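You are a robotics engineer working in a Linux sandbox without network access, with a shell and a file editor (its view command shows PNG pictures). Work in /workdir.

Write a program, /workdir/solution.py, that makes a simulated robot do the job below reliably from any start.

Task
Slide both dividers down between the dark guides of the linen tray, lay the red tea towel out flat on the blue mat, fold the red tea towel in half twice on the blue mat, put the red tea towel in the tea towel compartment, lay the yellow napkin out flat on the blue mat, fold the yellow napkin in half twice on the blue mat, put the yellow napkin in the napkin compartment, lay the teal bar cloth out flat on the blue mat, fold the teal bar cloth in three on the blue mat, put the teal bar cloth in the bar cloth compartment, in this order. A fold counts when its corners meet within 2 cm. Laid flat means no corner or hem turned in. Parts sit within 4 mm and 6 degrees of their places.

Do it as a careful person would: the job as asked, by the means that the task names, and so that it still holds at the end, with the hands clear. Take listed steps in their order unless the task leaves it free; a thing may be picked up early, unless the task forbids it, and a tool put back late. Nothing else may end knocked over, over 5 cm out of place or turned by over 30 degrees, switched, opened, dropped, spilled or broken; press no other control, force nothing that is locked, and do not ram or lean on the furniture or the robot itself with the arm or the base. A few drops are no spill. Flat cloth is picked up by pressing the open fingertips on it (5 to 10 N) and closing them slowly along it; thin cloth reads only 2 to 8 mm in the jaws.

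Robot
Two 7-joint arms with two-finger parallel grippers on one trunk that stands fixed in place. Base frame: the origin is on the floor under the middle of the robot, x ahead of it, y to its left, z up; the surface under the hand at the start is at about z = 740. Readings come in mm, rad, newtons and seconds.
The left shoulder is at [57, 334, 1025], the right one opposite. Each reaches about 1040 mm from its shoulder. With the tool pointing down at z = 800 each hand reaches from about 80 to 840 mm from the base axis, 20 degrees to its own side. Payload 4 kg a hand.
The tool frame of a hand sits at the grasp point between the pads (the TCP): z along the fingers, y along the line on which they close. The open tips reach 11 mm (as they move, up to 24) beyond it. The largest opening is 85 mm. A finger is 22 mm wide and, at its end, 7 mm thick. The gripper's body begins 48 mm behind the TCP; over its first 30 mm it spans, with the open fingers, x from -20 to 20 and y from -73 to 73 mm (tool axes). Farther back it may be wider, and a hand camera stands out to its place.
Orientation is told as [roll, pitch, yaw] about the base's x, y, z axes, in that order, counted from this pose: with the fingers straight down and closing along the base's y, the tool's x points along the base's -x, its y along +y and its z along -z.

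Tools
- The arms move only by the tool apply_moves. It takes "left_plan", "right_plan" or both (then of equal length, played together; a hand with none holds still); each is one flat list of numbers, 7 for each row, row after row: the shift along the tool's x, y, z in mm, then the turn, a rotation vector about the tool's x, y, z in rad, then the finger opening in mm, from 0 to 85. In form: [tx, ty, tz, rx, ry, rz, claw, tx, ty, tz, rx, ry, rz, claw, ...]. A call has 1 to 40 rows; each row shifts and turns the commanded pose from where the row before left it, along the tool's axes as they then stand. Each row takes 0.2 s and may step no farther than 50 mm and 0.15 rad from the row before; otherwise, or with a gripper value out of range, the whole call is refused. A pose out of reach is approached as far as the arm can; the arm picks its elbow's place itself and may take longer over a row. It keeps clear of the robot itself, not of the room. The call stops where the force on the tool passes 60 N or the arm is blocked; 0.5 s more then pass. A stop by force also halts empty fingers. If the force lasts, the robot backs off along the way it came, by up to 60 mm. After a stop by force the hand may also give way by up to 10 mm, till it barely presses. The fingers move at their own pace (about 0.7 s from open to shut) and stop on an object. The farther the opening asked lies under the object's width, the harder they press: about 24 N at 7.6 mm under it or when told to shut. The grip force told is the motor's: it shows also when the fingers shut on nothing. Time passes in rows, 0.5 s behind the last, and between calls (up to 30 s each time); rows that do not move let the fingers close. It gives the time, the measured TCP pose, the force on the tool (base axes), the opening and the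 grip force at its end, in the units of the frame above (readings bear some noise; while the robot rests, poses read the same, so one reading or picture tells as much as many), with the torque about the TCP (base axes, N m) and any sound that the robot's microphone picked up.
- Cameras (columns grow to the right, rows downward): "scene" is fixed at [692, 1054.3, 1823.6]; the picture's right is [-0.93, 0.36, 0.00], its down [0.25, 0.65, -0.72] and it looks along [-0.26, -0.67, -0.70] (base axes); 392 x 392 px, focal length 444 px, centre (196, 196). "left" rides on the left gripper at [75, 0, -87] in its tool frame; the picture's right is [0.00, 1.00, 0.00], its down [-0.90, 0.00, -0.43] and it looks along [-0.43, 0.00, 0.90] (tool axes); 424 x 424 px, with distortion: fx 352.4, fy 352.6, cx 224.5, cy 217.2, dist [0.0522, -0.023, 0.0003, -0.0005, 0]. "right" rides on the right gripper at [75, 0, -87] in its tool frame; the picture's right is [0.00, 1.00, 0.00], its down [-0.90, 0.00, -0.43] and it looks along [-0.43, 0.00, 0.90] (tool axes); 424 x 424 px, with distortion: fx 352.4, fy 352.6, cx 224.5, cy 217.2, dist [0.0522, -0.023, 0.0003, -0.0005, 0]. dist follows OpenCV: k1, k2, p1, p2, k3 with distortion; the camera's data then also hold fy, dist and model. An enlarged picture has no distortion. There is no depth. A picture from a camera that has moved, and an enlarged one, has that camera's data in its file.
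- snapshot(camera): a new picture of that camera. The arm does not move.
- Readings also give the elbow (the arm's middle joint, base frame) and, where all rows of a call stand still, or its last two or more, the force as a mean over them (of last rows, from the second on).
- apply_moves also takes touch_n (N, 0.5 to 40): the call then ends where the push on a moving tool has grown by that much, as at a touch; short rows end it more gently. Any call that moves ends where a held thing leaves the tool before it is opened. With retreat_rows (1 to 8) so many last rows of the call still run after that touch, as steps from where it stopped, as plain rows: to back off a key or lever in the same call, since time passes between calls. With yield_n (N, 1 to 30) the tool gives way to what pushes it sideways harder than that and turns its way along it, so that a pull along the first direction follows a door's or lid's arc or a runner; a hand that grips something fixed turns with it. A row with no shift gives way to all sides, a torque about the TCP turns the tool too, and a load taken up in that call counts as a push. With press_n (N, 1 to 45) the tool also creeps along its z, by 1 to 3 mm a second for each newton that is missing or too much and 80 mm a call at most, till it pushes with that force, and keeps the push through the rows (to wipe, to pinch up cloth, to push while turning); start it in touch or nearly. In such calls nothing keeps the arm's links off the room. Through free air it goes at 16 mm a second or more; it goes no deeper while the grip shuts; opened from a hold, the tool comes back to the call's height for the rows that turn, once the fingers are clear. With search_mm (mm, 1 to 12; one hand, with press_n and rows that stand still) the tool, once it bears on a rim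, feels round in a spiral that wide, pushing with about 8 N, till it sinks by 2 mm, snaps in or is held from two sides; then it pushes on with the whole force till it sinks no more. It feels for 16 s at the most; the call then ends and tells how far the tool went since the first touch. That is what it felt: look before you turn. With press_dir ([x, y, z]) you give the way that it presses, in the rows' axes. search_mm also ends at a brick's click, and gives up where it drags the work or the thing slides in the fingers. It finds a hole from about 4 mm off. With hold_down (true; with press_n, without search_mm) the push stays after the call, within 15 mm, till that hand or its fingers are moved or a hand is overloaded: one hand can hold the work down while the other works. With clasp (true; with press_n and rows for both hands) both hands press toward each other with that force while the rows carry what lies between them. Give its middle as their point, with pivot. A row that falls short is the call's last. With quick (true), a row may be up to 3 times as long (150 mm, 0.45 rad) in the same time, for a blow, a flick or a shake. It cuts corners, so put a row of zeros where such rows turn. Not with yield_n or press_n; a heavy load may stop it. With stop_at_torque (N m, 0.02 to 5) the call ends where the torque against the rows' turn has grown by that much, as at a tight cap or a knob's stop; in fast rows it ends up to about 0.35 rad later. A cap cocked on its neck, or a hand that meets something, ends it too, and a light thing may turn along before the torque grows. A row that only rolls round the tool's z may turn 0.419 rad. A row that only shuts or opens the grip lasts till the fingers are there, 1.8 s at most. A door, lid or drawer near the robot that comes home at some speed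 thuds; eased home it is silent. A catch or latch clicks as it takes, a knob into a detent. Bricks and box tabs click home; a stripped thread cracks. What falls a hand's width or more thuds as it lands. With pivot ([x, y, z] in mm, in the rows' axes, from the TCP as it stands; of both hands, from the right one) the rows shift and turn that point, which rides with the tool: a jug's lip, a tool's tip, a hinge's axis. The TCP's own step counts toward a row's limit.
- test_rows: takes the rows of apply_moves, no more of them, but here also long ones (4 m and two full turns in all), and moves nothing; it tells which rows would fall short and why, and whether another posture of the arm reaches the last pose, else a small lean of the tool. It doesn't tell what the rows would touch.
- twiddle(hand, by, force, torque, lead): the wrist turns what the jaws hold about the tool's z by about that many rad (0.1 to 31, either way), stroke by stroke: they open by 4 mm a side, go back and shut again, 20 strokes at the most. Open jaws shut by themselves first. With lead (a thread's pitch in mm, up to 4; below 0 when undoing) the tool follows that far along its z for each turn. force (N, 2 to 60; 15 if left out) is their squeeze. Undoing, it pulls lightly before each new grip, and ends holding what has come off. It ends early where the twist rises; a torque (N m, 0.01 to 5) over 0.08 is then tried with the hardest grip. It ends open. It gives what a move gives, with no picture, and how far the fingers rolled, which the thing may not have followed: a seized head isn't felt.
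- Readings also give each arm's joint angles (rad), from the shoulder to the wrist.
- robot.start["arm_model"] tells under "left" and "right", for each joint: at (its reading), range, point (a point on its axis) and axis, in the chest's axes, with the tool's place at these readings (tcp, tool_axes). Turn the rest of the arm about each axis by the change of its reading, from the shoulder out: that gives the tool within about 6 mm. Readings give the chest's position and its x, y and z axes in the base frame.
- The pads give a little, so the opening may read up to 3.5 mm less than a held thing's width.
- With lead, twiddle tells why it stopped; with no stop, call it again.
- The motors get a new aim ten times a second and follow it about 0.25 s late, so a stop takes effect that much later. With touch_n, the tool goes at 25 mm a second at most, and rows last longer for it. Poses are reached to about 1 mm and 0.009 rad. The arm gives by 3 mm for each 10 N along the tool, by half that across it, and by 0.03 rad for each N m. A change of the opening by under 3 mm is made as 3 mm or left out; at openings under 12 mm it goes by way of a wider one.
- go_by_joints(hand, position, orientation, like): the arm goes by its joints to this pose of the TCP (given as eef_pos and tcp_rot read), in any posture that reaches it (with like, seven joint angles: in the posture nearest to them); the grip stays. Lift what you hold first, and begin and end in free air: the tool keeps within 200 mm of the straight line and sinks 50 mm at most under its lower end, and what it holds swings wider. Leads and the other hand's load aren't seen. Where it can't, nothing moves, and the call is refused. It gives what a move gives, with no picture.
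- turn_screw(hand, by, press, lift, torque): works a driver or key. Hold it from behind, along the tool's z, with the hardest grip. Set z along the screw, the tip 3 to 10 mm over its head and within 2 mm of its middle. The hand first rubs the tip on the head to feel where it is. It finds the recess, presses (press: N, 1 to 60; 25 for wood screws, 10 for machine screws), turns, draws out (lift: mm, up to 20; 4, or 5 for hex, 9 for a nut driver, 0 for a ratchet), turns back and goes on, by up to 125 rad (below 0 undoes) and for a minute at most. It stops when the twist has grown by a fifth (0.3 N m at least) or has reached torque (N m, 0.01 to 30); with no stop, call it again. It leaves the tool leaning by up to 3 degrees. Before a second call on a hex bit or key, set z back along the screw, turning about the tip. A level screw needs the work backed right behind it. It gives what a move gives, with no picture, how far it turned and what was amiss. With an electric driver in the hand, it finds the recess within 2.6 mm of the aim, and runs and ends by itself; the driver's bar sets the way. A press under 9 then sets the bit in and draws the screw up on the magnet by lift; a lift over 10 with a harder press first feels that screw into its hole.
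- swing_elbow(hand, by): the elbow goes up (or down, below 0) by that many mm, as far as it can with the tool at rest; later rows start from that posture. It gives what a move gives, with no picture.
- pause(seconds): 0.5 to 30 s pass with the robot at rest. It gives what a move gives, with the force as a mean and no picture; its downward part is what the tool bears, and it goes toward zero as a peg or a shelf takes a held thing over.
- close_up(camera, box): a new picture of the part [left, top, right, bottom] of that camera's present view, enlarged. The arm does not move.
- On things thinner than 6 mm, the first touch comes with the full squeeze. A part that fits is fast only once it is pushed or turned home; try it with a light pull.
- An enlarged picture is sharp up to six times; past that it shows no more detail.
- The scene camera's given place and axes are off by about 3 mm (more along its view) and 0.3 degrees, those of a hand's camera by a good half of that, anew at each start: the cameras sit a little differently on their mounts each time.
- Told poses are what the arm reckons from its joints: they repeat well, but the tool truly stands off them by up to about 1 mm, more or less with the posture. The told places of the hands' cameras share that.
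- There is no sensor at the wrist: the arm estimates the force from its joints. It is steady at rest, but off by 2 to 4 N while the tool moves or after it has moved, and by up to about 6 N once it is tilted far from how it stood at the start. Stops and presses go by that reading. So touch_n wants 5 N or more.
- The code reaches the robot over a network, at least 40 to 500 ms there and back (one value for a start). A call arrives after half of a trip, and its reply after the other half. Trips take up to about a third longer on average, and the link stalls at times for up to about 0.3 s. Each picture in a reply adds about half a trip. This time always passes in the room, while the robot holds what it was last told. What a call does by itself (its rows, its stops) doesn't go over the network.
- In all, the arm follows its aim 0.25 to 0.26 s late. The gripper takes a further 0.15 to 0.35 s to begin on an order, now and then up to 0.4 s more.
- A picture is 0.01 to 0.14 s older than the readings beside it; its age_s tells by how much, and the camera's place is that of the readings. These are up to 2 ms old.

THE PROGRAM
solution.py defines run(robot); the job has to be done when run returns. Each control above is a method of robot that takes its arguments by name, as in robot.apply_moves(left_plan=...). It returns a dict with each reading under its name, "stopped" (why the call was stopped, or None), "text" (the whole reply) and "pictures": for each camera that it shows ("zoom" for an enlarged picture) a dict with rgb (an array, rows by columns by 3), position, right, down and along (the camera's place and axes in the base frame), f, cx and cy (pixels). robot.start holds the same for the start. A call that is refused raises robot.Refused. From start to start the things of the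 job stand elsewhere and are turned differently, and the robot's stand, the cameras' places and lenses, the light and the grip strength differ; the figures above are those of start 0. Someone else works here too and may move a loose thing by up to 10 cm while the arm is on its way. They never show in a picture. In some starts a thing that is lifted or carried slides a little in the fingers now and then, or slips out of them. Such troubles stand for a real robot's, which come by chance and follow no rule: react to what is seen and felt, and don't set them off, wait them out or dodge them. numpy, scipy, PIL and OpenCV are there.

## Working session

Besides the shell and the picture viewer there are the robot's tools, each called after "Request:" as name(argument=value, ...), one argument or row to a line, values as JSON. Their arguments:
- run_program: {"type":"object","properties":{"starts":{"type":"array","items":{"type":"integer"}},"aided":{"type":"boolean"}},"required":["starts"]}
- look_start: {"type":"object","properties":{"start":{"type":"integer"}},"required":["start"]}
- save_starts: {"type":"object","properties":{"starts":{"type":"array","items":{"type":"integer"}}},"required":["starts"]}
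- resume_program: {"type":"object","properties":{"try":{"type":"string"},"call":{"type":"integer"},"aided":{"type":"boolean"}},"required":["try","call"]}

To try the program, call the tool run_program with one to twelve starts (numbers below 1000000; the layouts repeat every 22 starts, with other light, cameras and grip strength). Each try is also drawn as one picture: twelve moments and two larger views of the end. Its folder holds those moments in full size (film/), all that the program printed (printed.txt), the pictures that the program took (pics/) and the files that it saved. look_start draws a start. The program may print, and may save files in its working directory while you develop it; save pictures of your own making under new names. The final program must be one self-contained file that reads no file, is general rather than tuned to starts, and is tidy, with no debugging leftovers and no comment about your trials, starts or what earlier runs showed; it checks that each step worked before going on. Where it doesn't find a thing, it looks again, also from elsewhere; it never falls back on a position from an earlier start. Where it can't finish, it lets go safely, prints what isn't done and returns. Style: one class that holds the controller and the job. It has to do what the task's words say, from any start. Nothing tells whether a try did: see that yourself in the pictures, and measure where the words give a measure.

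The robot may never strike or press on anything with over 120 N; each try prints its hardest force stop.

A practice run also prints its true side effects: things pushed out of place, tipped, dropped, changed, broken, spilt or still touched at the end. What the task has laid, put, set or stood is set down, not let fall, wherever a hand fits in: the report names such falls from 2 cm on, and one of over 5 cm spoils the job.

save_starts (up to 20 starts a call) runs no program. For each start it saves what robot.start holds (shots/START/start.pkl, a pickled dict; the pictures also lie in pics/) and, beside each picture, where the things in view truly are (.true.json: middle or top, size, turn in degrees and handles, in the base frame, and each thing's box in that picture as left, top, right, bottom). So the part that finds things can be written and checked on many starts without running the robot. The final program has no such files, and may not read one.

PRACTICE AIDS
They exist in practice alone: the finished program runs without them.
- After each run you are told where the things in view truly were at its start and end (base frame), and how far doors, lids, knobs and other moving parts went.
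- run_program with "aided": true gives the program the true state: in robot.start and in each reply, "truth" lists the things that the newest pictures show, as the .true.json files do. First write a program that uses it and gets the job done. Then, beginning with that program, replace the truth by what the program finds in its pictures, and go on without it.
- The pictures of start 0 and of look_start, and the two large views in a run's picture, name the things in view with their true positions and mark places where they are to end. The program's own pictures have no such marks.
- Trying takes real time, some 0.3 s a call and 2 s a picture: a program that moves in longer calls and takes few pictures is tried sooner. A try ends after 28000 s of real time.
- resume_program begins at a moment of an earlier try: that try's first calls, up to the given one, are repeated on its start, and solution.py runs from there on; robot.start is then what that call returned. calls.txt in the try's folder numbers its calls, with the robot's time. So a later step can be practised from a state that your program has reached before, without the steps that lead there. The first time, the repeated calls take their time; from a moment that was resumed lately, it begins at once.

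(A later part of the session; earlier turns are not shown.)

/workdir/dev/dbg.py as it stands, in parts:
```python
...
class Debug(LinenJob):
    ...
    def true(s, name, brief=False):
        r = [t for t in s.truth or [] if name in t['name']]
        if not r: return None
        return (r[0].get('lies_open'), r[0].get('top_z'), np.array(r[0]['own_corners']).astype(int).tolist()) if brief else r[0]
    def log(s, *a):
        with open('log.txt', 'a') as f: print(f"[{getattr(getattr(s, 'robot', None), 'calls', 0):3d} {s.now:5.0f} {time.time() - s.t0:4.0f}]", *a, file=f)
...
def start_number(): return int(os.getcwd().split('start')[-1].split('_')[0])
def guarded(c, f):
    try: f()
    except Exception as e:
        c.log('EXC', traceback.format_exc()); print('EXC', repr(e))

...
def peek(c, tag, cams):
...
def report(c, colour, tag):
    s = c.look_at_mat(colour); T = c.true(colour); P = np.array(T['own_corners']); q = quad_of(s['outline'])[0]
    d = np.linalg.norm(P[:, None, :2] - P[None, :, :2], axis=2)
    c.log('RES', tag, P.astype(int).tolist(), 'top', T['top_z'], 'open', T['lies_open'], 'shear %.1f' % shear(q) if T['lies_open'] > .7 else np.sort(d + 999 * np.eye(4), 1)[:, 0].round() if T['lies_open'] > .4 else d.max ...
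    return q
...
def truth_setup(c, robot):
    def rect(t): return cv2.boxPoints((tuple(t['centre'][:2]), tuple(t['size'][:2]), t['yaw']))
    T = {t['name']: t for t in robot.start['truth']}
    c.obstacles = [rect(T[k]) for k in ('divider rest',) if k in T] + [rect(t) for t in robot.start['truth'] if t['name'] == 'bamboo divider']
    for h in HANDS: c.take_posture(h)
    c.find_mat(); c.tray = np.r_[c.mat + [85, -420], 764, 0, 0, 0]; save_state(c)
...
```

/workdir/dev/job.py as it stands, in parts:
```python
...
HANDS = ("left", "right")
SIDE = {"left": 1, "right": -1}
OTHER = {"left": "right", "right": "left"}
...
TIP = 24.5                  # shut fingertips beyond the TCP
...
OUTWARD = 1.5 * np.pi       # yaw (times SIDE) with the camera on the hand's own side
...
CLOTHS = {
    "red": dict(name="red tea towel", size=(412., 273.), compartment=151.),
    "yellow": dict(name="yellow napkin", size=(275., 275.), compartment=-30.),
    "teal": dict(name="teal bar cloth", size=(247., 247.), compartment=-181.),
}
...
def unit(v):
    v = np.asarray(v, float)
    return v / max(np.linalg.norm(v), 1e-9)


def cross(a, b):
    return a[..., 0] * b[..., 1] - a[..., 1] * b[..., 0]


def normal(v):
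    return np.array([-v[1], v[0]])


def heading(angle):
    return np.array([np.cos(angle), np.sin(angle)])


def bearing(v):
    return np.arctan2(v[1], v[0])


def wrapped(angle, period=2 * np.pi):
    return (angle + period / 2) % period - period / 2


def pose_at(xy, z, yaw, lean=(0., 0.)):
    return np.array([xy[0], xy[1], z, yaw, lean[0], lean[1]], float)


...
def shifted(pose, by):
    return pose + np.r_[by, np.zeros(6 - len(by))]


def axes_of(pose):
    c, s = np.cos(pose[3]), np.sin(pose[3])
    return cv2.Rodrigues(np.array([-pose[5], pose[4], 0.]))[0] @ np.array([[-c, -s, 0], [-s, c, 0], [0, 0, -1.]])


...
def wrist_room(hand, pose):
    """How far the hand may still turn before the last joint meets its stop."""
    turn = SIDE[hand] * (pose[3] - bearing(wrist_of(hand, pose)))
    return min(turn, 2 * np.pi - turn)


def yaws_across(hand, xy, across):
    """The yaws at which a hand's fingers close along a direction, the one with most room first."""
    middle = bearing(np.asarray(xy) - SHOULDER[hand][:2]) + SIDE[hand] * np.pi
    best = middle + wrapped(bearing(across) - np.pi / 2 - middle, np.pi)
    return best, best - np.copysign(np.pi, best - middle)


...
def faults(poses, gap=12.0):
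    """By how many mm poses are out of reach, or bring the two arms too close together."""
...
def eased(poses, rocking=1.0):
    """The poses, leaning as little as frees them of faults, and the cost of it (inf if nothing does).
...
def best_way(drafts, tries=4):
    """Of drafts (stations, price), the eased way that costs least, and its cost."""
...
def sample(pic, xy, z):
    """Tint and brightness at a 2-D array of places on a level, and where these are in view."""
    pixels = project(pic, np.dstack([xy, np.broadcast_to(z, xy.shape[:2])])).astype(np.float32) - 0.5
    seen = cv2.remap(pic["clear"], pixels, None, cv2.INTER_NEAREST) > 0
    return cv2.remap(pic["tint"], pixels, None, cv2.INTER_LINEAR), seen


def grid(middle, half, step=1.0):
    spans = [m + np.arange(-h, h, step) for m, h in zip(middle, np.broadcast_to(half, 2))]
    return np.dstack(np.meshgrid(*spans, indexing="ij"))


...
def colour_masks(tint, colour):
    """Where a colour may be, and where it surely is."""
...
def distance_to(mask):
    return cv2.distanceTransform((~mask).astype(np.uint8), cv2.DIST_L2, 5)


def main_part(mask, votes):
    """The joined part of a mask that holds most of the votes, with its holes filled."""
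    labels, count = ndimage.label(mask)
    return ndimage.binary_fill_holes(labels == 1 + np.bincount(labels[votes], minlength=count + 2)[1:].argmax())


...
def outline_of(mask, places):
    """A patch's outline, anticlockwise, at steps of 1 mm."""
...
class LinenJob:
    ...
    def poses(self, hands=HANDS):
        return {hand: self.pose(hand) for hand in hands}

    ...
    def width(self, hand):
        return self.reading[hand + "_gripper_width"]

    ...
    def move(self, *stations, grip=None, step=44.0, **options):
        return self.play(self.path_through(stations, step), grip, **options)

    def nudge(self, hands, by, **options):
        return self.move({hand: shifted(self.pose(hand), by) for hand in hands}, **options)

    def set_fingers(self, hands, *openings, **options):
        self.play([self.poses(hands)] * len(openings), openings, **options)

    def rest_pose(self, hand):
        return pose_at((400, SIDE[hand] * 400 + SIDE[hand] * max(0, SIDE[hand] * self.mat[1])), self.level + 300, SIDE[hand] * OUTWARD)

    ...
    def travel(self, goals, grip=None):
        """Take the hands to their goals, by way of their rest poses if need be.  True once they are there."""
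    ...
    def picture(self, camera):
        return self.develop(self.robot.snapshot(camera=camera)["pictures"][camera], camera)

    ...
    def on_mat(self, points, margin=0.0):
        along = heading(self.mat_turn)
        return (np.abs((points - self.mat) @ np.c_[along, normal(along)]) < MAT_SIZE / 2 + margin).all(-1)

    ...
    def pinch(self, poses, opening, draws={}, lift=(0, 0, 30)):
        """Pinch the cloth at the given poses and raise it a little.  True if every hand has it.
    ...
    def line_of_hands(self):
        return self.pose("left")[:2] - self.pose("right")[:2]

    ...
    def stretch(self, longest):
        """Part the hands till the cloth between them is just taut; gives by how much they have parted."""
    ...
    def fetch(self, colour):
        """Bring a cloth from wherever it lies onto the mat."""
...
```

View /workdir/dev/v.png

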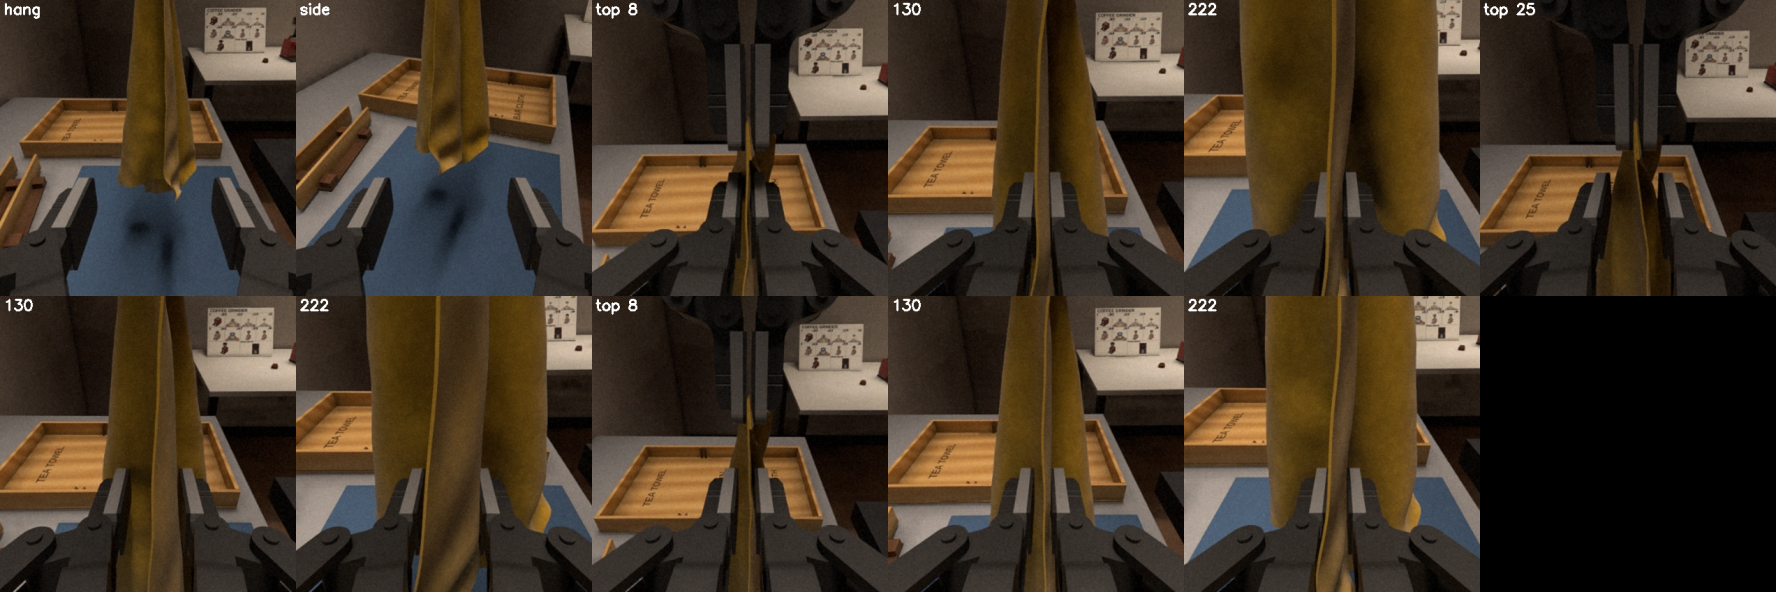

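```bash
cd /workdir; cat > dev/air.py <<'E'
from dbg import *

def tips_seen(pic, colour, axis, low, high, mat_of):
    """The downward tips in the outline of a hanging cloth: for each, lines of sight to it and to both its edges."""
    toward = unit(axis - pic["position"][:2])
    places = grid((0, (low + high) / 2), (110, (high - low) / 2))
    xy, z = axis - places[..., :1] * normal(toward), places[..., 1]
    tint, seen = sample(pic, xy, z)
    maybe, sure = colour_masks(tint, colour)
    maybe = (maybe & (distance_to(sure) < 24)) | (mat_of(pic, xy, z) & ~colour_masks(tint, "blue")[0] & (tint[..., 1] < 0.12))
    mask = main_part(ndimage.binary_opening(maybe & seen), sure & seen)
    if (mask & sure).sum() < 200:
        return [], mask
    outline = outline_of(mask, places)
    heights = outline[:, 1]
    found = []
    for index in np.flatnonzero(heights == ndimage.minimum_filter1d(heights, 31, mode="wrap")):
        points = outline[(index + np.array([0, -26, 26])) % len(outline)]
        found.append(np.c_[axis - points[:, :1] * normal(toward), points[:, 1]] - pic["position"])
    return sorted(found, key=lambda sights: sights[0, 2])[:3], mask

def meeting_point(eyes, sights):
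    across = [np.eye(3) - np.outer(unit(s), unit(s)) for s in sights]
    point = np.linalg.solve(np.sum(across, 0), np.sum([a @ eye for a, eye in zip(across, eyes)], 0))
    return point, max(np.linalg.norm(a @ (point - eye)) for a, eye in zip(across, eyes))

def hems_at(tip, eyes, sights):
    """The two hems that leave a corner, as they best fit its edges in the views."""
    turns = np.array(list(itertools.product(np.arange(0, np.pi, 0.08), np.arange(-0.7, 0.71, 0.14), np.arange(-0.7, 0.71, 0.1))))
    hems = Rotation.from_euler("ZXY", turns).as_matrix() @ np.array([[1, -1], [0, 0], [1, 1]]) / np.sqrt(2)
    misfit = 0.05 * (turns[:, 1:] ** 2).sum(1)
    for eye, sight in zip(eyes, sights):
        along = unit(tip - eye)
        right = unit(np.cross(along, [0, 0, 1]))
        up = np.cross(right, along)
        edges = np.array([unit(s) - unit(sight[0]) for s in sight[1:]])
        misfit += ((np.sort(np.arctan2(right @ hems, up @ hems)) - np.sort(np.arctan2(edges @ right, edges @ up))) ** 2).sum(1)
    return hems[misfit.argmin()].T, misfit.min()

class Air(Debug):
    def local(s, colour, hand):
        P = np.array(s.true(colour)['own_corners']); p = s.pose(hand); L = (P - p[:3]) @ axes_of(p)
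        k = np.linalg.norm(L, axis=1).argmin()
        return int(k), np.round(L[k]).astype(int).tolist()
    def note(s, colour, tag, cams):
        peek(s, tag, cams); s.log('RES', tag, *[(h[0], s.width(h), s.local(colour, h)) for h in HANDS], s.true(colour, True))

    def mat_behind(self, pic, xy, z):
        eye = pic["position"]
        return (z < eye[2] - 5) & self.on_mat(eye[:2] + (xy - eye[:2]) * ((eye[2] - self.level) / np.maximum(eye[2] - z, 1))[..., None], -6)

    def side_view(self, hand, point, azimuth, distance=210, dip=0.3):
        out = heading(azimuth)
        pose = pose_at(point, 0, azimuth + SIDE[hand] * np.pi, (np.pi / 2 - dip - 0.38) * out)
        pose[:3] = point + distance * np.r_[np.cos(dip) * out, np.sin(dip)] - axes_of(pose) @ [75, 0, -87 - TIP]
        return pose

    def see_tip(self, hand, colour, axis, height, distance=210):
        eyes, found = [], []
        azimuths = SIDE[hand] * (np.pi / 2 + np.array([-0.55, 0.05, 0.65]))
        if abs(bearing(self.pose(hand)[4:]) - azimuths[0]) > 0.6:
            azimuths = azimuths[::-1]
        for azimuth in azimuths:
            self.move(eased({hand: self.side_view(hand, np.r_[axis, height + 15], azimuth, distance)})[0], grip=85)
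            pic = self.picture(hand)
            tips, mask = tips_seen(pic, colour, axis, self.level + 3, height + distance * 0.6, self.mat_behind)
            self.log('view', self.nshot, azimuth, len(tips), axis, height)
            eyes.append(pic["position"]); found.append(tips)
        best = None
        for sights in itertools.product(*found):
            tip, miss = meeting_point(eyes, [s[0] for s in sights])
            score = tip[2] + 10 * miss
            if best is None or score < best[0]:
                best = score, tip, miss, sights
        if best is None:
            return None
        hems, misfit = hems_at(best[1], eyes, best[3])
        P = np.array(self.true(colour)['own_corners']); 
        self.log('RES tip', best[1].round(), 'miss %.1f' % best[2], 'err', (best[1] - P[P[:, 2].argmin()]).round(), 'z', np.sort(P[:, 2]).round(), 'hems', hems.round(2).tolist(), 'misfit %.2f' % misfit)
        return best[1], hems[np.argsort(hems[:, 2])[::-1]], best[2]

    def work_place(self):
        return np.array([self.mat[0] - 20, np.clip(0, self.mat[1] - 110, self.mat[1] + 20)])

    def hang_up(self, shape, colour):
        outline = shape["outline"]
        holds = [(self.random.normal(-1, 0.3), shape["middle"], heading(angle), 44) for angle in (0, np.pi / 2)]
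        diagonal = np.hypot(*CLOTHS[colour]["size"])
        drafts = []
        for promise, spot, across, opening in holds:
            for yaw in yaws_across("left", spot, across):
                stations = [(pose_at(spot, self.level, yaw), 20), (pose_at(spot, self.level + 60, yaw), 20),
                            (pose_at((3 * spot + self.work_place()) / 4, self.level + 0.8 * diagonal, yaw), 1),
                            (pose_at(self.work_place(), self.level + diagonal + 20, 0.85 * np.pi), 1)]
                drafts.append(([({"left": pose}, rocking) for pose, rocking in stations], -promise))
        way, cost = best_way(drafts)
        self.travel({"right": self.rest_pose("right")})
        return way and self.pinch(way[0], 44) and self.move(*way[2:], step=35)

    def take_tip(self, hand, colour):
        holder, side = OTHER[hand], SIDE[hand]
        top = self.pose(holder)
        self.move(eased({hand: self.side_view(hand, np.r_[top[:2], self.level + 170], side * (np.pi / 2 - 0.55), 300)})[0], grip=85)
        axis, height, distance = top[:2], self.level + 120, 290
        for _ in range(4):
            found = self.see_tip(hand, colour, axis, height, distance)
            if found is None:
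                return None
            tip, (near, far), miss = found
            options = []
            for turns in (-2, -1, 0, 1, 2):
                turn = wrapped(side * np.pi * 0.53 - bearing(near - far), np.pi) + turns * np.pi
                steep = heading(bearing(near - far) + turn)[1] * side > 0 and wrapped(bearing(near - far) + turn - side * np.pi / 2) < 2
                cost = 0.15 * abs(turn) + (far if steep else near)[2] + 5 * max(0, 0.3 - wrist_room(holder, shifted(self.pose(holder), [0, 0, 0, turn])))
                options.append((cost - 0.3 * (abs(turn) < 0.4), turn, steep))
            _, turn, steep = min(options)
            self.log('turn', turn, steep)
            if abs(turn) < 0.4 and distance < 250 and miss < 4:
                break
            now, rise = self.pose(holder), self.level + 85 - tip[2]
            self.move(eased({holder: pose_at(top, now[2] + rise, now[3] + turn)})[0], step=20)
            self.set_fingers([holder], *[0] * 8)
            axis, height, distance = top[:2], self.level + 85, 200
        else:
            return None
        if not steep:
            near, far = far, near
        out, lean = unit((near - far)[:2]), 1.42
        spot = tip + 14 * near + 14 * far
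        def at(back):
            pose = pose_at(spot, spot[2], bearing(out), lean * out)
            return {hand: shifted(pose, (14 - back) * axes_of(pose)[:, 2])}
        self.move({hand: shifted(at(150)[hand], [0, 0, 60])}, at(80), grip=50)
        self.move(at(0), step=25)
        self.note(colour, 'at tip', [hand])
        self.set_fingers([hand], 0)
        self.note(colour, 'tip shut', [hand])
        if not self.holds([hand]):
            return None
        return np.arcsin(far[2]) + np.pi / 2 - lean, np.linalg.norm(self.pose(holder)[:3] - spot)

    def top_pose(self, hand, colour, lean):
        return eased({hand: pose_at(self.work_place(), self.level + np.hypot(*CLOTHS[colour]["size"]) - 5, SIDE[hand] * OUTWARD, (0, SIDE[hand] * lean))}, 5)[0][hand]

    def hand_over(self, hand, colour, length, lean):
        """The lower hand rises while the upper one comes down beside it and lets go."""
        other, side = OTHER[hand], SIDE[hand]
        low, high, top = self.pose(hand), self.pose(other), self.top_pose(hand, colour, lean)
        way = []
        for share, angle in ((0.3, 0.5), (0.65, 1.2), (1, 1.9)):
            middle = low[2] + length / 2 + share * (top[2] - 60 - low[2] - length / 2)
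            half = 0.5 * length * (1 - 0.2 * share) * np.array([0, -side * np.sin(angle), np.cos(angle)])
            way.append(eased({hand: shifted(pose_at(top, middle, low[3], low[4:] * (1 - 0.85 * share)), -half),
                              other: shifted(pose_at(top, middle, high[3], high[4:] * (1 - share) - [0, side * 0.5 * share]), half)})[0])
        self.move(*way, step=30)
        self.note(colour, 'over', ['scene'])
        self.set_fingers([other], 50)
        self.nudge([other], [0, -side * 120, 20])
        self.move({hand: top, other: self.tracing(other, top, 150, -150)}, step=30)
        self.set_fingers([hand], *[0] * 5)
        return top

    def tracing(self, hand, top, down, reach):
        return pose_at(top[:2] - [0, SIDE[hand] * reach], top[2] - down, SIDE[hand] * np.pi / 2, (0, SIDE[hand] * 1.45))

    def trace(self, hand, colour, length, back=30):
        top = self.pose(OTHER[hand])
        self.move({hand: self.tracing(hand, top, 150, -150)}, grip=50)
        self.note(colour, 'hang', [hand])
        self.move({hand: self.tracing(hand, top, 42, -70)})
        self.move({hand: self.tracing(hand, top, 42, 8)}, step=20)
        self.note(colour, 'enter', [hand])
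        self.set_fingers([hand], 9 if colour != 'teal' else 12)
        self.move({hand: self.tracing(hand, top, length / 2, 0)}, {hand: self.tracing(hand, top, np.sqrt(length ** 2 - back ** 2), -back)}, step=12)
        self.note(colour, 'traced', [hand])
        self.set_fingers([hand], 0)
        self.note(colour, 'shut', ['scene'])
        return self.holds([hand])

    def lay_flat(self, tracer, colour, depth):
        holder = OTHER[tracer]
        now = self.poses()
        span = np.linalg.norm(now[holder][:3] - now[tracer][:3])
        middle = np.array([self.mat[0], np.clip(0, *(self.mat[1] + np.array([-1, 1]) * max(195 - span / 2, 0)))])
        end = middle[0] + depth / 2 - 15
        def station(x, z, span, angle=np.pi / 2, lean=0.0):
            half = span / 2 * np.array([0, SIDE[holder] * np.sin(angle), np.cos(angle)])
            return {holder: shifted(pose_at((x, middle[1]), self.level + z, SIDE[holder] * (OUTWARD + lean), (0.3 * lean, SIDE[holder] * (0.3 + 0.45 * angle))), half),
                    tracer: shifted(pose_at((x, middle[1]), self.level + z, SIDE[tracer] * np.pi / 2, (lean, SIDE[tracer] * (1.45 - 0.85 * angle))), -half)}
        high = (now[holder][2] + now[tracer][2]) / 2 - self.level
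        self.move(*[eased(s)[0] for s in (station(now[holder][0], high + 25, span - 8, 0.8), station(end - depth + 10, depth + 25, span - 4))], step=30)
        more = np.linalg.norm(self.line_of_hands() + 0) ; more = self.stretch(span + 40)
        span += more[1] - 4
        self.note(colour, f'taut {span:.0f}', ['scene'])
        way = [eased(s)[0] for s in (station(end - depth + 10, depth, span), station(end - depth / 2, depth / 2, span, lean=0.3), station(end, 16, span, lean=0.6))]
        self.move(*way, step=30)
        self.note(colour, 'down', HANDS[:1]); self.note(colour, 'down', HANDS[1:])
        self.set_fingers(HANDS, 26)
        self.move({holder: shifted(self.pose(holder), [15, SIDE[holder] * 50, 10]), tracer: shifted(self.pose(tracer), [45, 0, 20])}, step=15)
        self.nudge(HANDS, [0, 0, 60])

    def drag_by_edge(self, shape, colour, hands):
        return self.hang_up(shape, colour)
E
cat > solution.py <<'E'
import sys; sys.path.insert(0, '/workdir/dev')
from air import *
def run(robot):
    n = start_number(); c = Air(robot); colour = ['red', 'yellow', 'teal'][n % 3]
    def go():
        truth_setup(c, robot)
        if not c.fetch(colour): return c.log('RES no fetch')
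        c.log('RES hung', c.robot.calls)
        got = c.take_tip('right', colour)
        if not got: return c.log('RES no tip')
        c.hand_over('right', colour, got[1], np.clip(got[0], .3, .7))
        c.log('RES top', c.robot.calls, got)
        if not c.trace('left', colour, CLOTHS[colour]['size'][1] - 46): return c.log('RES no trace')
        c.lay_flat('left', colour, CLOTHS[colour]['size'][1])
        report(c, colour, 'laid')
    guarded(c, go)
E
python3 - <<'P'
import sys; sys.path.insert(0,'/workdir/dev')
from air import *
class R: 
    start={}; Refused=Exception
c=Air(R()); 
for mat in ([440,-90],[440,10],[440,210],[490,-140]):
    c.mat=np.array(mat,float); w=c.work_place()
    for az in -(np.pi/2+np.array([-0.55,0.05,0.65])):
        for d,h in ((290,135),(200,100)):
            p=c.side_view('right',np.r_[w,742+h],az,d); e,cost=eased({'right':p}); print(mat,round(az,2),d,p.round(1),round(cost,2),round(wrist_room('right',p),2), faults({'right':p}).round())
    print('top',c.top_pose('right','red',.3), eased({'left':pose_at(w,742+514,.85*np.pi)}))
P
```

```text
[440, -90] -1.02 290 [ 494.8 -192.1  950.9   -4.2    0.5   -0.8] 0.0 2.26 [0. 0. 0.]
[440, -90] -1.02 200 [ 449.9 -118.8  889.3   -4.2    0.5   -0.8] 0.0 2.13 [0. 0. 0.]
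[440, -90] -1.62 290 [ 412.8 -213.   950.9   -4.8   -0.    -0.9] 0.0 1.91 [0. 0. 0.]
[440, -90] -1.62 200 [ 417.1 -127.1  889.3   -4.8   -0.    -0.9] 0.0 1.67 [0. 0. 0.]
[440, -90] -2.22 290 [ 333.3 -184.   950.9   -5.4   -0.5   -0.7] 0.08 1.37 [81.  0.  0.]
[440, -90] -2.22 200 [ 385.4 -115.5  889.3   -5.4   -0.5   -0.7] 0.07 0.85 [84.  0.  0.]
top [ 420.    -70.   1231.24   -4.71    0.     -0.3 ] ({'left': array([ 420.  ,  -70.  , 1256.  ,    2.67,   -0.18,    0.2 ])}, np.float64(0.07303854932191182))
[440, 10] -1.02 290 [ 494.8 -122.1  950.9   -4.2    0.5   -0.8] 0.0 2.14 [0. 0. 0.]
[440, 10] -1.02 200 [449.9 -48.8 889.3  -4.2   0.5  -0.8] 0.0 2.0 [0. 0. 0.]
[440, 10] -1.62 290 [ 412.8 -143.   950.9   -4.8   -0.    -0.9] 0.0 1.72 [0. 0. 0.]
[440, 10] -1.62 200 [417.1 -57.1 889.3  -4.8  -0.   -0.9] 0.0 1.47 [0. 0. 0.]
[440, 10] -2.22 290 [ 333.3 -114.   950.9   -5.4   -0.5   -0.7] 0.08 0.81 [89.  0.  0.]
[440, 10] -2.22 200 [385.4 -45.5 889.3  -5.4  -0.5  -0.7] 0.05 0.47 [67.  0.  0.]
top [ 420.      0.   1231.24   -4.71    0.     -0.3 ] ({'left': array([ 420.  ,    0.  , 1256.  ,    2.67,   -0.16,    0.14])}, np.float64(0.0445109426528419))
[440, 210] -1.02 290 [494.8 -22.1 950.9  -4.2   0.5  -0.8] 0.0 1.96 [0. 0. 0.]
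[440, 210] -1.02 200 [449.9  51.2 889.3  -4.2   0.5  -0.8] 0.0 1.82 [0. 0. 0.]
[440, 210] -1.62 290 [412.8 -43.  950.9  -4.8  -0.   -0.9] 0.0 1.43 [0. 0. 0.]
[440, 210] -1.62 200 [417.1  42.9 889.3  -4.8  -0.   -0.9] 0.0 1.19 [0. 0. 0.]
[440, 210] -2.22 290 [333.3 -14.  950.9  -5.4  -0.5  -0.7] 0.28 0.16 [57.  0.  0.]
[440, 210] -2.22 200 [385.4  54.5 889.3  -5.4  -0.5  -0.7] 0.3 0.1 [10.  0.  0.]
top [ 420.    100.   1231.24   -4.71   -0.     -0.33] ({'left': array([ 420.  ,  100.  , 1256.  ,    2.67,   -0.13,    0.09])}, np.float64(0.025279316282313856))
[490, -140] -1.02 290 [ 544.8 -242.1  950.9   -4.2    0.5   -0.8] 0.0 2.33 [0. 0. 0.]
[490, -140] -1.02 200 [ 499.9 -168.8  889.3   -4.2    0.5   -0.8] 0.0 2.22 [0. 0. 0.]
[490, -140] -1.62 290 [ 462.8 -263.   950.9   -4.8   -0.    -0.9] 0.0 1.97 [0. 0. 0.]
[490, -140] -1.62 200 [ 467.1 -177.1  889.3   -4.8   -0.    -0.9] 0.0 1.77 [0. 0. 0.]
[490, -140] -2.22 290 [ 383.3 -234.   950.9   -5.4   -0.5   -0.7] 0.01 1.49 [29.  0.  0.]
[490, -140] -2.22 200 [ 435.4 -165.5  889.3   -5.4   -0.5   -0.7] 0.01 1.09 [34.  0.  0.]
top [ 470.   -120.   1231.24   -4.71    0.     -0.3 ] ({'left': array([ 470.  , -120.  , 1256.  ,    2.67,   -0.29,    0.32])}, np.float64(0.18312241181501523))
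```

```bash
cd /workdir; python3 - <<'P'
s=open('dev/air.py').read()
s=s.replace("azimuths = SIDE[hand] * (np.pi / 2 + np.array([-0.55, 0.05, 0.65]))","azimuths = SIDE[hand] * np.array([0.65, 1.25, 1.85])")
s=s.replace("side * (np.pi / 2 - 0.55), 300)","side * 0.65, 330)").replace("self.level + 120, 290","self.level + 120, 310").replace("distance < 250 and","distance < 300 and").replace("self.level + 85, 200","self.level + 85, 270")
s=s.replace("np.array([self.mat[0] - 20, np.clip","np.array([self.mat[0], np.clip")
open('dev/air.py','w').write(s)
import sys; sys.path.insert(0,'/workdir/dev')
from air import *
class R: 
    start={}; Refused=Exception
c=Air(R()); 
for mat in ([440,-90],[440,210],[490,-140],[490,-40]):
    c.mat=np.array(mat,float); w=c.work_place()
    for az in -np.array([0.65,1.25,1.85]):
        for d,h in ((310,135),(270,100)):
            p=c.side_view('right',np.r_[w,742+h],az,d); e,cost=eased({'right':p}); print(mat,round(az,2),d,p.round(1),round(cost,2),round(wrist_room('right',p),2), faults({'right':p}).round())
P
```

```text
[440, -90] -0.65 310 [ 569.2 -168.2  956.8   -3.8    0.7   -0.5] 0.04 2.48 [ 0. 17. 76.]
[440, -90] -0.65 270 [ 538.8 -145.1  910.    -3.8    0.7   -0.5] 0.0 2.45 [ 0.  0. 17.]
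[440, -90] -1.25 310 [ 491.2 -224.   956.8   -4.4    0.3   -0.8] 0.0 2.15 [0. 0. 0.]
[440, -90] -1.25 270 [ 479.1 -187.8  910.    -4.4    0.3   -0.8] 0.0 2.09 [0. 0. 0.]
[440, -90] -1.85 310 [ 395.3 -226.   956.8   -5.    -0.2   -0.9] 0.0 1.78 [0. 0. 0.]
[440, -90] -1.85 270 [ 405.8 -189.3  910.    -5.    -0.2   -0.9] 0.0 1.65 [0. 0. 0.]
[440, 210] -0.65 310 [569.2   1.8 956.8  -3.8   0.7  -0.5] 0.02 2.25 [ 0. 38. 58.]
[440, 210] -0.65 270 [538.8  24.9 910.   -3.8   0.7  -0.5] 0.0 2.21 [ 0.  8. 15.]
[440, 210] -1.25 310 [491.2 -54.  956.8  -4.4   0.3  -0.8] 0.0 1.83 [0. 0. 0.]
[440, 210] -1.25 270 [479.1 -17.8 910.   -4.4   0.3  -0.8] 0.0 1.75 [0. 0. 0.]
[440, 210] -1.85 310 [395.3 -56.  956.8  -5.   -0.2  -0.9] 0.0 1.19 [0. 0. 0.]
[440, 210] -1.85 270 [405.8 -19.3 910.   -5.   -0.2  -0.9] 0.0 1.06 [0. 0. 0.]
[490, -140] -0.65 310 [ 619.2 -218.2  956.8   -3.8    0.7   -0.5] 0.12 2.55 [ 0. 67. 99.]
[490, -140] -0.65 270 [ 588.8 -195.1  910.    -3.8    0.7   -0.5] 0.04 2.52 [ 0. 29. 87.]
[490, -140] -1.25 310 [ 541.2 -274.   956.8   -4.4    0.3   -0.8] 0.0 2.21 [0. 0. 0.]
[490, -140] -1.25 270 [ 529.1 -237.8  910.    -4.4    0.3   -0.8] 0.0 2.16 [0. 0. 0.]
[490, -140] -1.85 310 [ 445.3 -276.   956.8   -5.    -0.2   -0.9] 0.0 1.84 [0. 0. 0.]
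[490, -140] -1.85 270 [ 455.8 -239.3  910.    -5.    -0.2   -0.9] 0.0 1.73 [0. 0. 0.]
[490, -40] -0.65 310 [ 619.2 -118.2  956.8   -3.8    0.7   -0.5] 0.09 2.42 [ 0. 68. 81.]
[490, -40] -0.65 270 [588.8 -95.1 910.   -3.8   0.7  -0.5] 0.03 2.38 [ 0. 33. 69.]
[490, -40] -1.25 310 [ 541.2 -174.   956.8   -4.4    0.3   -0.8] 0.0 2.04 [0. 0. 0.]
[490, -40] -1.25 270 [ 529.1 -137.8  910.    -4.4    0.3   -0.8] 0.0 1.98 [0. 0. 0.]
[490, -40] -1.85 310 [ 445.3 -176.   956.8   -5.    -0.2   -0.9] 0.0 1.57 [0. 0. 0.]
[490, -40] -1.85 270 [ 455.8 -139.3  910.    -5.    -0.2   -0.9] 0.0 1.46 [0. 0. 0.]
```

```bash
cd /workdir; sed -i 's/np.array(\[0.65, 1.25, 1.85\])/np.array([0.75, 1.3, 1.85])/; s/side \* 0.65, 330/side * 0.75, 330/' dev/air.py
```

```text
(no output)
```

Request:
run_program(
  starts=[34,35,36,37,38,39],
  aided=true,
)

```text
start 34: the program ran to its end; ended at 134 s after 67 calls; force stops 0; side effects: table napkin is still touched; picture: runs/049_start34/film.png
truly, at the start (base frame, mm): bamboo divider middle [672.0, -78.0, 766.0], turned -89.0 degrees; bamboo divider middle [722.0, -78.0, 766.0], turned -89.0 degrees; red tea towel middle [633.0, 453.0, 757.0], its own corners [[699.0, 509.0, 741.0], [743.0, 468.0, 751.0], [677.0, 360.0, 749.0], [502.0, 474.0, 741.0]], 23% lying open; blue mat top [440.0, 10.0, 742.0], turned -90.0 degrees; tea towel compartment top [676.0, -410.0, 748.0], turned -90.0 degrees; yellow napkin middle [364.0, 358.0, 756.0], its own corners [[343.0, 455.0, 741.0], [329.0, 322.0, 741.0], [381.0, 238.0, 756.0], [427.0, 463.0, 741.0]], 34% lying open; napkin compartment top [495.0, -410.0, 748.0], turned -90.0 degrees; teal bar cloth middle [695.0, 178.0, 762.0], its own corners [[758.0, 195.0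, 744.0], [694.0, 96.0, 746.0], [751.0, 161.0, 762.0], [639.0, 281.0, 744.0]], 27% lying open; bar cloth compartment top [344.0, -410.0, 748.0], turned -90.0 degrees; divider rest middle [697.0, -78.0, 750.0], turned -89.0 degrees; bamboo linen tray middle [525.0, -410.0, 764.0], turned -90.0 degrees
truly, at the end (base frame, mm): bamboo divider middle [672.0, -78.0, 766.0], turned -89.0 degrees; bamboo divider middle [722.0, -78.0, 766.0], turned -89.0 degrees; red tea towel middle [633.0, 453.0, 757.0], its own corners [[699.0, 509.0, 741.0], [743.0, 468.0, 751.0], [677.0, 360.0, 749.0], [502.0, 474.0, 741.0]], 23% lying open; blue mat top [440.0, 10.0, 742.0], turned -90.0 degrees; tea towel compartment top [676.0, -410.0, 748.0], turned -90.0 degrees; yellow napkin middle [441.0, 6.0, 916.0], its own corners [[418.0, -66.0, 885.0], [515.0, 45.0, 830.0], [410.0, 67.0, 840.0], [446.0, -69.0, 889.0]], 17% lying open; napkin compartment top [495.0, -410.0, 748.0], turned -90.0 degrees; teal bar cloth middle [695.0, 178.0, 762.0], its own corners [[758.0, 195.0, 744.0], [694.0, 96.0, 746.0], [751.0, 161.0, 762.0], [639.0, 281.0, 744.0]], 27% lying open; bar cloth compartment top [344.0, -410.0, 748.0], turned -90.0 degrees; bamboo linen tray middle [525.0, -410.0, 764.0], turned -90.0 degrees; divider rest middle [697.0, -78.0, 750.0], turned -89.0 degrees

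start 35: the program ran to its end; ended at 160 s after 73 calls; force stops 0; side effects: bar cloth is still touched; picture: runs/049_start35/film.png
truly, at the start (base frame, mm): bamboo divider middle [725.0, -168.0, 766.0], turned -80.0 degrees; bamboo divider middle [774.0, -160.0, 766.0], turned -80.0 degrees; red tea towel middle [662.0, 315.0, 758.0], its own corners [[751.0, 336.0, 741.0], [758.0, 265.0, 741.0], [698.0, 208.0, 741.0], [553.0, 363.0, 750.0]], 23% lying open; blue mat top [440.0, -90.0, 742.0], turned -90.0 degrees; tea towel compartment top [676.0, -510.0, 748.0], turned -90.0 degrees; yellow napkin middle [368.0, 321.0, 756.0], its own corners [[320.0, 402.0, 741.0], [333.0, 264.0, 742.0], [401.0, 288.0, 784.0], [410.0, 398.0, 741.0]], 32% lying open; napkin compartment top [495.0, -510.0, 748.0], turned -90.0 degrees; teal bar cloth middle [751.0, 57.0, 762.0], its own corners [[815.0, 68.0, 744.0], [734.0, -24.0, 747.0], [804.0, 39.0, 770.0], [702.0, 164.0, 743.0]], 26% lying open; bar cloth compartment top [344.0, -510.0, 748.0], turned -90.0 degrees; bamboo linen tray middle [525.0, -510.0, 764.0], turned -90.0 degrees; divider rest middle [749.0, -164.0, 750.0], turned -80.0 degrees
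truly, at the end (base frame, mm): bamboo divider middle [725.0, -168.0, 766.0], turned -80.0 degrees; bamboo divider middle [774.0, -160.0, 766.0], turned -80.0 degrees; red tea towel middle [662.0, 315.0, 758.0], its own corners [[751.0, 336.0, 741.0], [758.0, 265.0, 741.0], [698.0, 208.0, 741.0], [553.0, 363.0, 750.0]], 23% lying open; blue mat top [440.0, -90.0, 742.0], turned -90.0 degrees; tea towel compartment top [676.0, -510.0, 748.0], turned -90.0 degrees; yellow napkin middle [368.0, 321.0, 756.0], its own corners [[320.0, 402.0, 741.0], [333.0, 264.0, 742.0], [401.0, 288.0, 784.0], [410.0, 398.0, 741.0]], 32% lying open; napkin compartment top [495.0, -510.0, 748.0], turned -90.0 degrees; teal bar cloth middle [439.0, -107.0, 947.0], its own corners [[417.0, -30.0, 938.0], [440.0, -63.0, 1112.0], [407.0, -48.0, 869.0], [457.0, -155.0, 785.0]], 17% lying open; bar cloth compartment top [344.0, -510.0, 748.0], turned -90.0 degrees; divider rest middle [749.0, -164.0, 750.0], turned -80.0 degrees

start 36: the program ran to its end; ended at 82 s after 36 calls; force stops 0; side effects: check towel is still touched; picture: runs/049_start36/film.png
truly, at the start (base frame, mm): bamboo divider middle [681.0, -198.0, 766.0], turned -93.0 degrees; bamboo divider middle [731.0, -201.0, 766.0], turned -93.0 degrees; red tea towel middle [643.0, 360.0, 756.0], its own corners [[734.0, 389.0, 741.0], [762.0, 333.0, 741.0], [678.0, 256.0, 742.0], [550.0, 441.0, 747.0]], 23% lying open; blue mat top [440.0, -90.0, 742.0], turned -90.0 degrees; tea towel compartment top [676.0, -510.0, 748.0], turned -90.0 degrees; yellow napkin middle [377.0, 307.0, 758.0], its own corners [[349.0, 382.0, 741.0], [338.0, 268.0, 742.0], [379.0, 202.0, 744.0], [432.0, 407.0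, 741.0]], 30% lying open; napkin compartment top [495.0, -510.0, 748.0], turned -90.0 degrees; teal bar cloth middle [701.0, 60.0, 761.0], its own corners [[765.0, 57.0, 744.0], [689.0, 7.0, 742.0], [766.0, 49.0, 769.0], [669.0, 173.0, 743.0]], 27% lying open; bar cloth compartment top [344.0, -510.0, 748.0], turned -90.0 degrees; divider rest middle [706.0, -199.0, 750.0], turned -93.0 degrees; bamboo linen tray middle [525.0, -510.0, 764.0], turned -90.0 degrees
truly, at the end (base frame, mm): bamboo divider middle [681.0, -198.0, 766.0], turned -93.0 degrees; bamboo divider middle [731.0, -201.0, 766.0], turned -93.0 degrees; red tea towel middle [444.0, -72.0, 1187.0], its own corners [[456.0, -141.0, 1125.0], [481.0, -85.0, 1075.0], [404.0, -36.0, 1026.0], [494.0, -19.0, 1132.0]], 13% lying open; blue mat top [440.0, -90.0, 742.0], turned -90.0 degrees; tea towel compartment top [676.0, -510.0, 748.0], turned -90.0 degrees; yellow napkin middle [377.0, 307.0, 758.0], its own corners [[349.0, 382.0, 741.0], [338.0, 268.0, 742.0], [379.0, 202.0, 744.0], [432.0, 407.0, 741.0]], 30% lying open; napkin compartment top [495.0, -510.0, 748.0], turned -90.0 degrees; teal bar cloth middle [701.0, 60.0, 761.0], its own corners [[765.0, 57.0, 744.0], [689.0, 7.0, 742.0], [766.0, 49.0, 769.0], [669.0, 173.0, 743.0]], 27% lying open; bamboo linen tray middle [525.0, -510.0, 764.0], turned -90.0 degrees; divider rest middle [706.0, -199.0, 750.0], turned -93.0 degrees

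start 37: the program ran to its end; ended at 96 s after 45 calls; force stops 0; side effects: table napkin is still touched; picture: runs/049_start37/film.png
truly, at the start (base frame, mm): bamboo divider middle [698.0, -191.0, 766.0], turned -88.0 degrees; bamboo divider middle [747.0, -189.0, 766.0], turned -88.0 degrees; red tea towel middle [637.0, 341.0, 761.0], its own corners [[712.0, 396.0, 741.0], [750.0, 344.0, 747.0], [682.0, 291.0, 741.0], [546.0, 403.0, 741.0]], 23% lying open; blue mat top [440.0, -90.0, 742.0], turned -90.0 degrees; tea towel compartment top [676.0, -510.0, 748.0], turned -90.0 degrees; yellow napkin middle [354.0, 324.0, 756.0], its own corners [[332.0, 409.0, 741.0], [308.0, 276.0, 742.0], [391.0, 210.0, 754.0], [386.0, 435.0, 741.0]], 33% lying open; napkin compartment top [495.0, -510.0, 748.0], turned -90.0 degrees; teal bar cloth middle [756.0, 67.0, 762.0], its own corners [[819.0, 45.0, 750.0], [727.0, -13.0, 744.0], [799.0, 44.0, 774.0], [734.0, 185.0, 743.0]], 25% lying open; bar cloth compartment top [344.0, -510.0, 748.0], turned -90.0 degrees; bamboo linen tray middle [525.0, -510.0, 764.0], turned -90.0 degrees; divider rest middle [722.0, -190.0, 750.0], turned -88.0 degrees
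truly, at the end (base frame, mm): bamboo divider middle [698.0, -191.0, 766.0], turned -88.0 degrees; bamboo divider middle [747.0, -189.0, 766.0], turned -88.0 degrees; red tea towel middle [637.0, 341.0, 761.0], its own corners [[712.0, 396.0, 741.0], [750.0, 344.0, 747.0], [682.0, 291.0, 741.0], [546.0, 403.0, 741.0]], 23% lying open; blue mat top [440.0, -90.0, 742.0], turned -90.0 degrees; tea towel compartment top [676.0, -510.0, 748.0], turned -90.0 degrees; yellow napkin middle [428.0, -75.0, 926.0], its own corners [[440.0, -94.0, 825.0], [366.0, -98.0, 846.0], [406.0, -164.0, 910.0], [460.0, -18.0, 891.0]], 16% lying open; teal bar cloth middle [756.0, 67.0, 762.0], its own corners [[819.0, 45.0, 750.0], [727.0, -13.0, 744.0], [799.0, 44.0, 774.0], [734.0, 185.0, 743.0]], 25% lying open; bar cloth compartment top [344.0, -510.0, 748.0], turned -90.0 degrees; divider rest middle [722.0, -190.0, 750.0], turned -88.0 degrees; bamboo linen tray middle [525.0, -510.0, 764.0], turned -90.0 degrees
EXC Refused('row 1 steps farther than a row can; nothing moved')

start 38: the program ran to its end; ended at 111 s after 64 calls; force stops 0; side effects: bar cloth is still touched; picture: runs/049_start38/film.png
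truly, at the start (base frame, mm): bamboo divider middle [720.0, -78.0, 766.0], turned -80.0 degrees; bamboo divider middle [769.0, -69.0, 766.0], turned -80.0 degrees; red tea towel middle [630.0, 439.0, 759.0], its own corners [[723.0, 472.0, 741.0], [761.0, 417.0, 748.0], [679.0, 350.0, 741.0], [534.0, 508.0, 741.0]], 24% lying open; blue mat top [440.0, 10.0, 742.0], turned -90.0 degrees; tea towel compartment top [676.0, -410.0, 748.0], turned -90.0 degrees; yellow napkin middle [354.0, 381.0, 757.0], its own corners [[361.0, 462.0, 741.0], [305.0, 335.0, 741.0], [363.0, 280.0, 774.0], [408.0, 455.0, 741.0]], 27% lying open; napkin compartment top [495.0, -410.0, 748.0], turned -90.0 degrees; teal bar cloth middle [737.0, 159.0, 763.0], its own corners [[810.0, 166.0, 743.0], [731.0, 94.0, 745.0], [802.0, 140.0, 779.0], [681.0, 274.0, 743.0]], 27% lying open; bar cloth compartment top [344.0, -410.0, 748.0], turned -90.0 degrees; bamboo linen tray middle [525.0, -410.0, 764.0], turned -90.0 degrees
truly, at the end (base frame, mm): bamboo divider middle [720.0, -78.0, 766.0], turned -80.0 degrees; bamboo divider middle [769.0, -69.0, 766.0], turned -80.0 degrees; red tea towel middle [630.0, 439.0, 759.0], its own corners [[723.0, 472.0, 741.0], [761.0, 417.0, 748.0], [679.0, 350.0, 741.0], [534.0, 508.0, 741.0]], 24% lying open; blue mat top [440.0, 10.0, 742.0], turned -90.0 degrees; tea towel compartment top [676.0, -410.0, 748.0], turned -90.0 degrees; yellow napkin middle [354.0, 381.0, 757.0], its own corners [[361.0, 462.0, 741.0], [305.0, 335.0, 741.0], [363.0, 280.0, 774.0], [408.0, 455.0, 741.0]], 27% lying open; napkin compartment top [495.0, -410.0, 748.0], turned -90.0 degrees; teal bar cloth middle [442.0, -7.0, 975.0], its own corners [[458.0, 29.0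, 825.0], [473.0, 7.0, 883.0], [429.0, 18.0, 1041.0], [402.0, -85.0, 963.0]], 17% lying open; bar cloth compartment top [344.0, -410.0, 748.0], turned -90.0 degrees; divider rest middle [745.0, -74.0, 750.0], turned -80.0 degrees; bamboo linen tray middle [525.0, -410.0, 764.0], turned -90.0 degrees

start 39: the program ran to its end; ended at 89 s after 41 calls; force stops 0; side effects: check towel is still touched; picture: runs/049_start39/film.png
truly, at the start (base frame, mm): bamboo divider middle [713.0, -191.0, 766.0], turned -100.0 degrees; bamboo divider middle [762.0, -200.0, 766.0], turned -100.0 degrees; red tea towel middle [695.0, 307.0, 759.0], its own corners [[778.0, 350.0, 741.0], [807.0, 301.0, 741.0], [755.0, 241.0, 741.0], [577.0, 350.0, 741.0]], 22% lying open; blue mat top [440.0, -90.0, 742.0], turned -90.0 degrees; tea towel compartment top [676.0, -510.0, 748.0], turned -90.0 degrees; yellow napkin middle [428.0, 329.0, 755.0], its own corners [[377.0, 406.0, 741.0], [394.0, 280.0, 742.0], [504.0, 213.0, 742.0], [450.0, 450.0, 742.0]], 37% lying open; napkin compartment top [495.0, -510.0, 748.0], turned -90.0 degrees; teal bar cloth middle [732.0, 77.0, 763.0], its own corners [[790.0, 98.0, 743.0], [723.0, 20.0, 743.0], [797.0, 73.0, 754.0], [692.0, 189.0, 746.0]], 26% lying open; bar cloth compartment top [344.0, -510.0, 748.0], turned -90.0 degrees; bamboo linen tray middle [525.0, -510.0, 764.0], turned -90.0 degrees; divider rest middle [737.0, -195.0, 750.0], turned -100.0 degrees
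truly, at the end (base frame, mm): bamboo divider middle [713.0, -191.0, 766.0], turned -100.0 degrees; bamboo divider middle [762.0, -200.0, 766.0], turned -100.0 degrees; red tea towel middle [434.0, -75.0, 1228.0], its own corners [[374.0, -20.0, 1103.0], [483.0, -73.0, 1127.0], [497.0, -58.0, 1236.0], [370.0, -98.0, 1151.0]], 12% lying open; blue mat top [440.0, -90.0, 742.0], turned -90.0 degrees; tea towel compartment top [676.0, -510.0, 748.0], turned -90.0 degrees; yellow napkin middle [428.0, 329.0, 755.0], its own corners [[377.0, 406.0, 741.0], [394.0, 280.0, 742.0], [504.0, 213.0, 742.0], [450.0, 450.0, 742.0]], 37% lying open; napkin compartment top [495.0, -510.0, 748.0], turned -90.0 degrees; teal bar cloth middle [732.0, 77.0, 763.0], its own corners [[790.0, 98.0, 743.0], [723.0, 20.0, 743.0], [797.0, 73.0, 754.0], [692.0, 189.0, 746.0]], 26% lying open; bar cloth compartment top [344.0, -510.0, 748.0], turned -90.0 degrees; divider rest middle [737.0, -195.0, 750.0], turned -100.0 degrees; bamboo linen tray middle [525.0, -510.0, 764.0], turned -90.0 degrees
```

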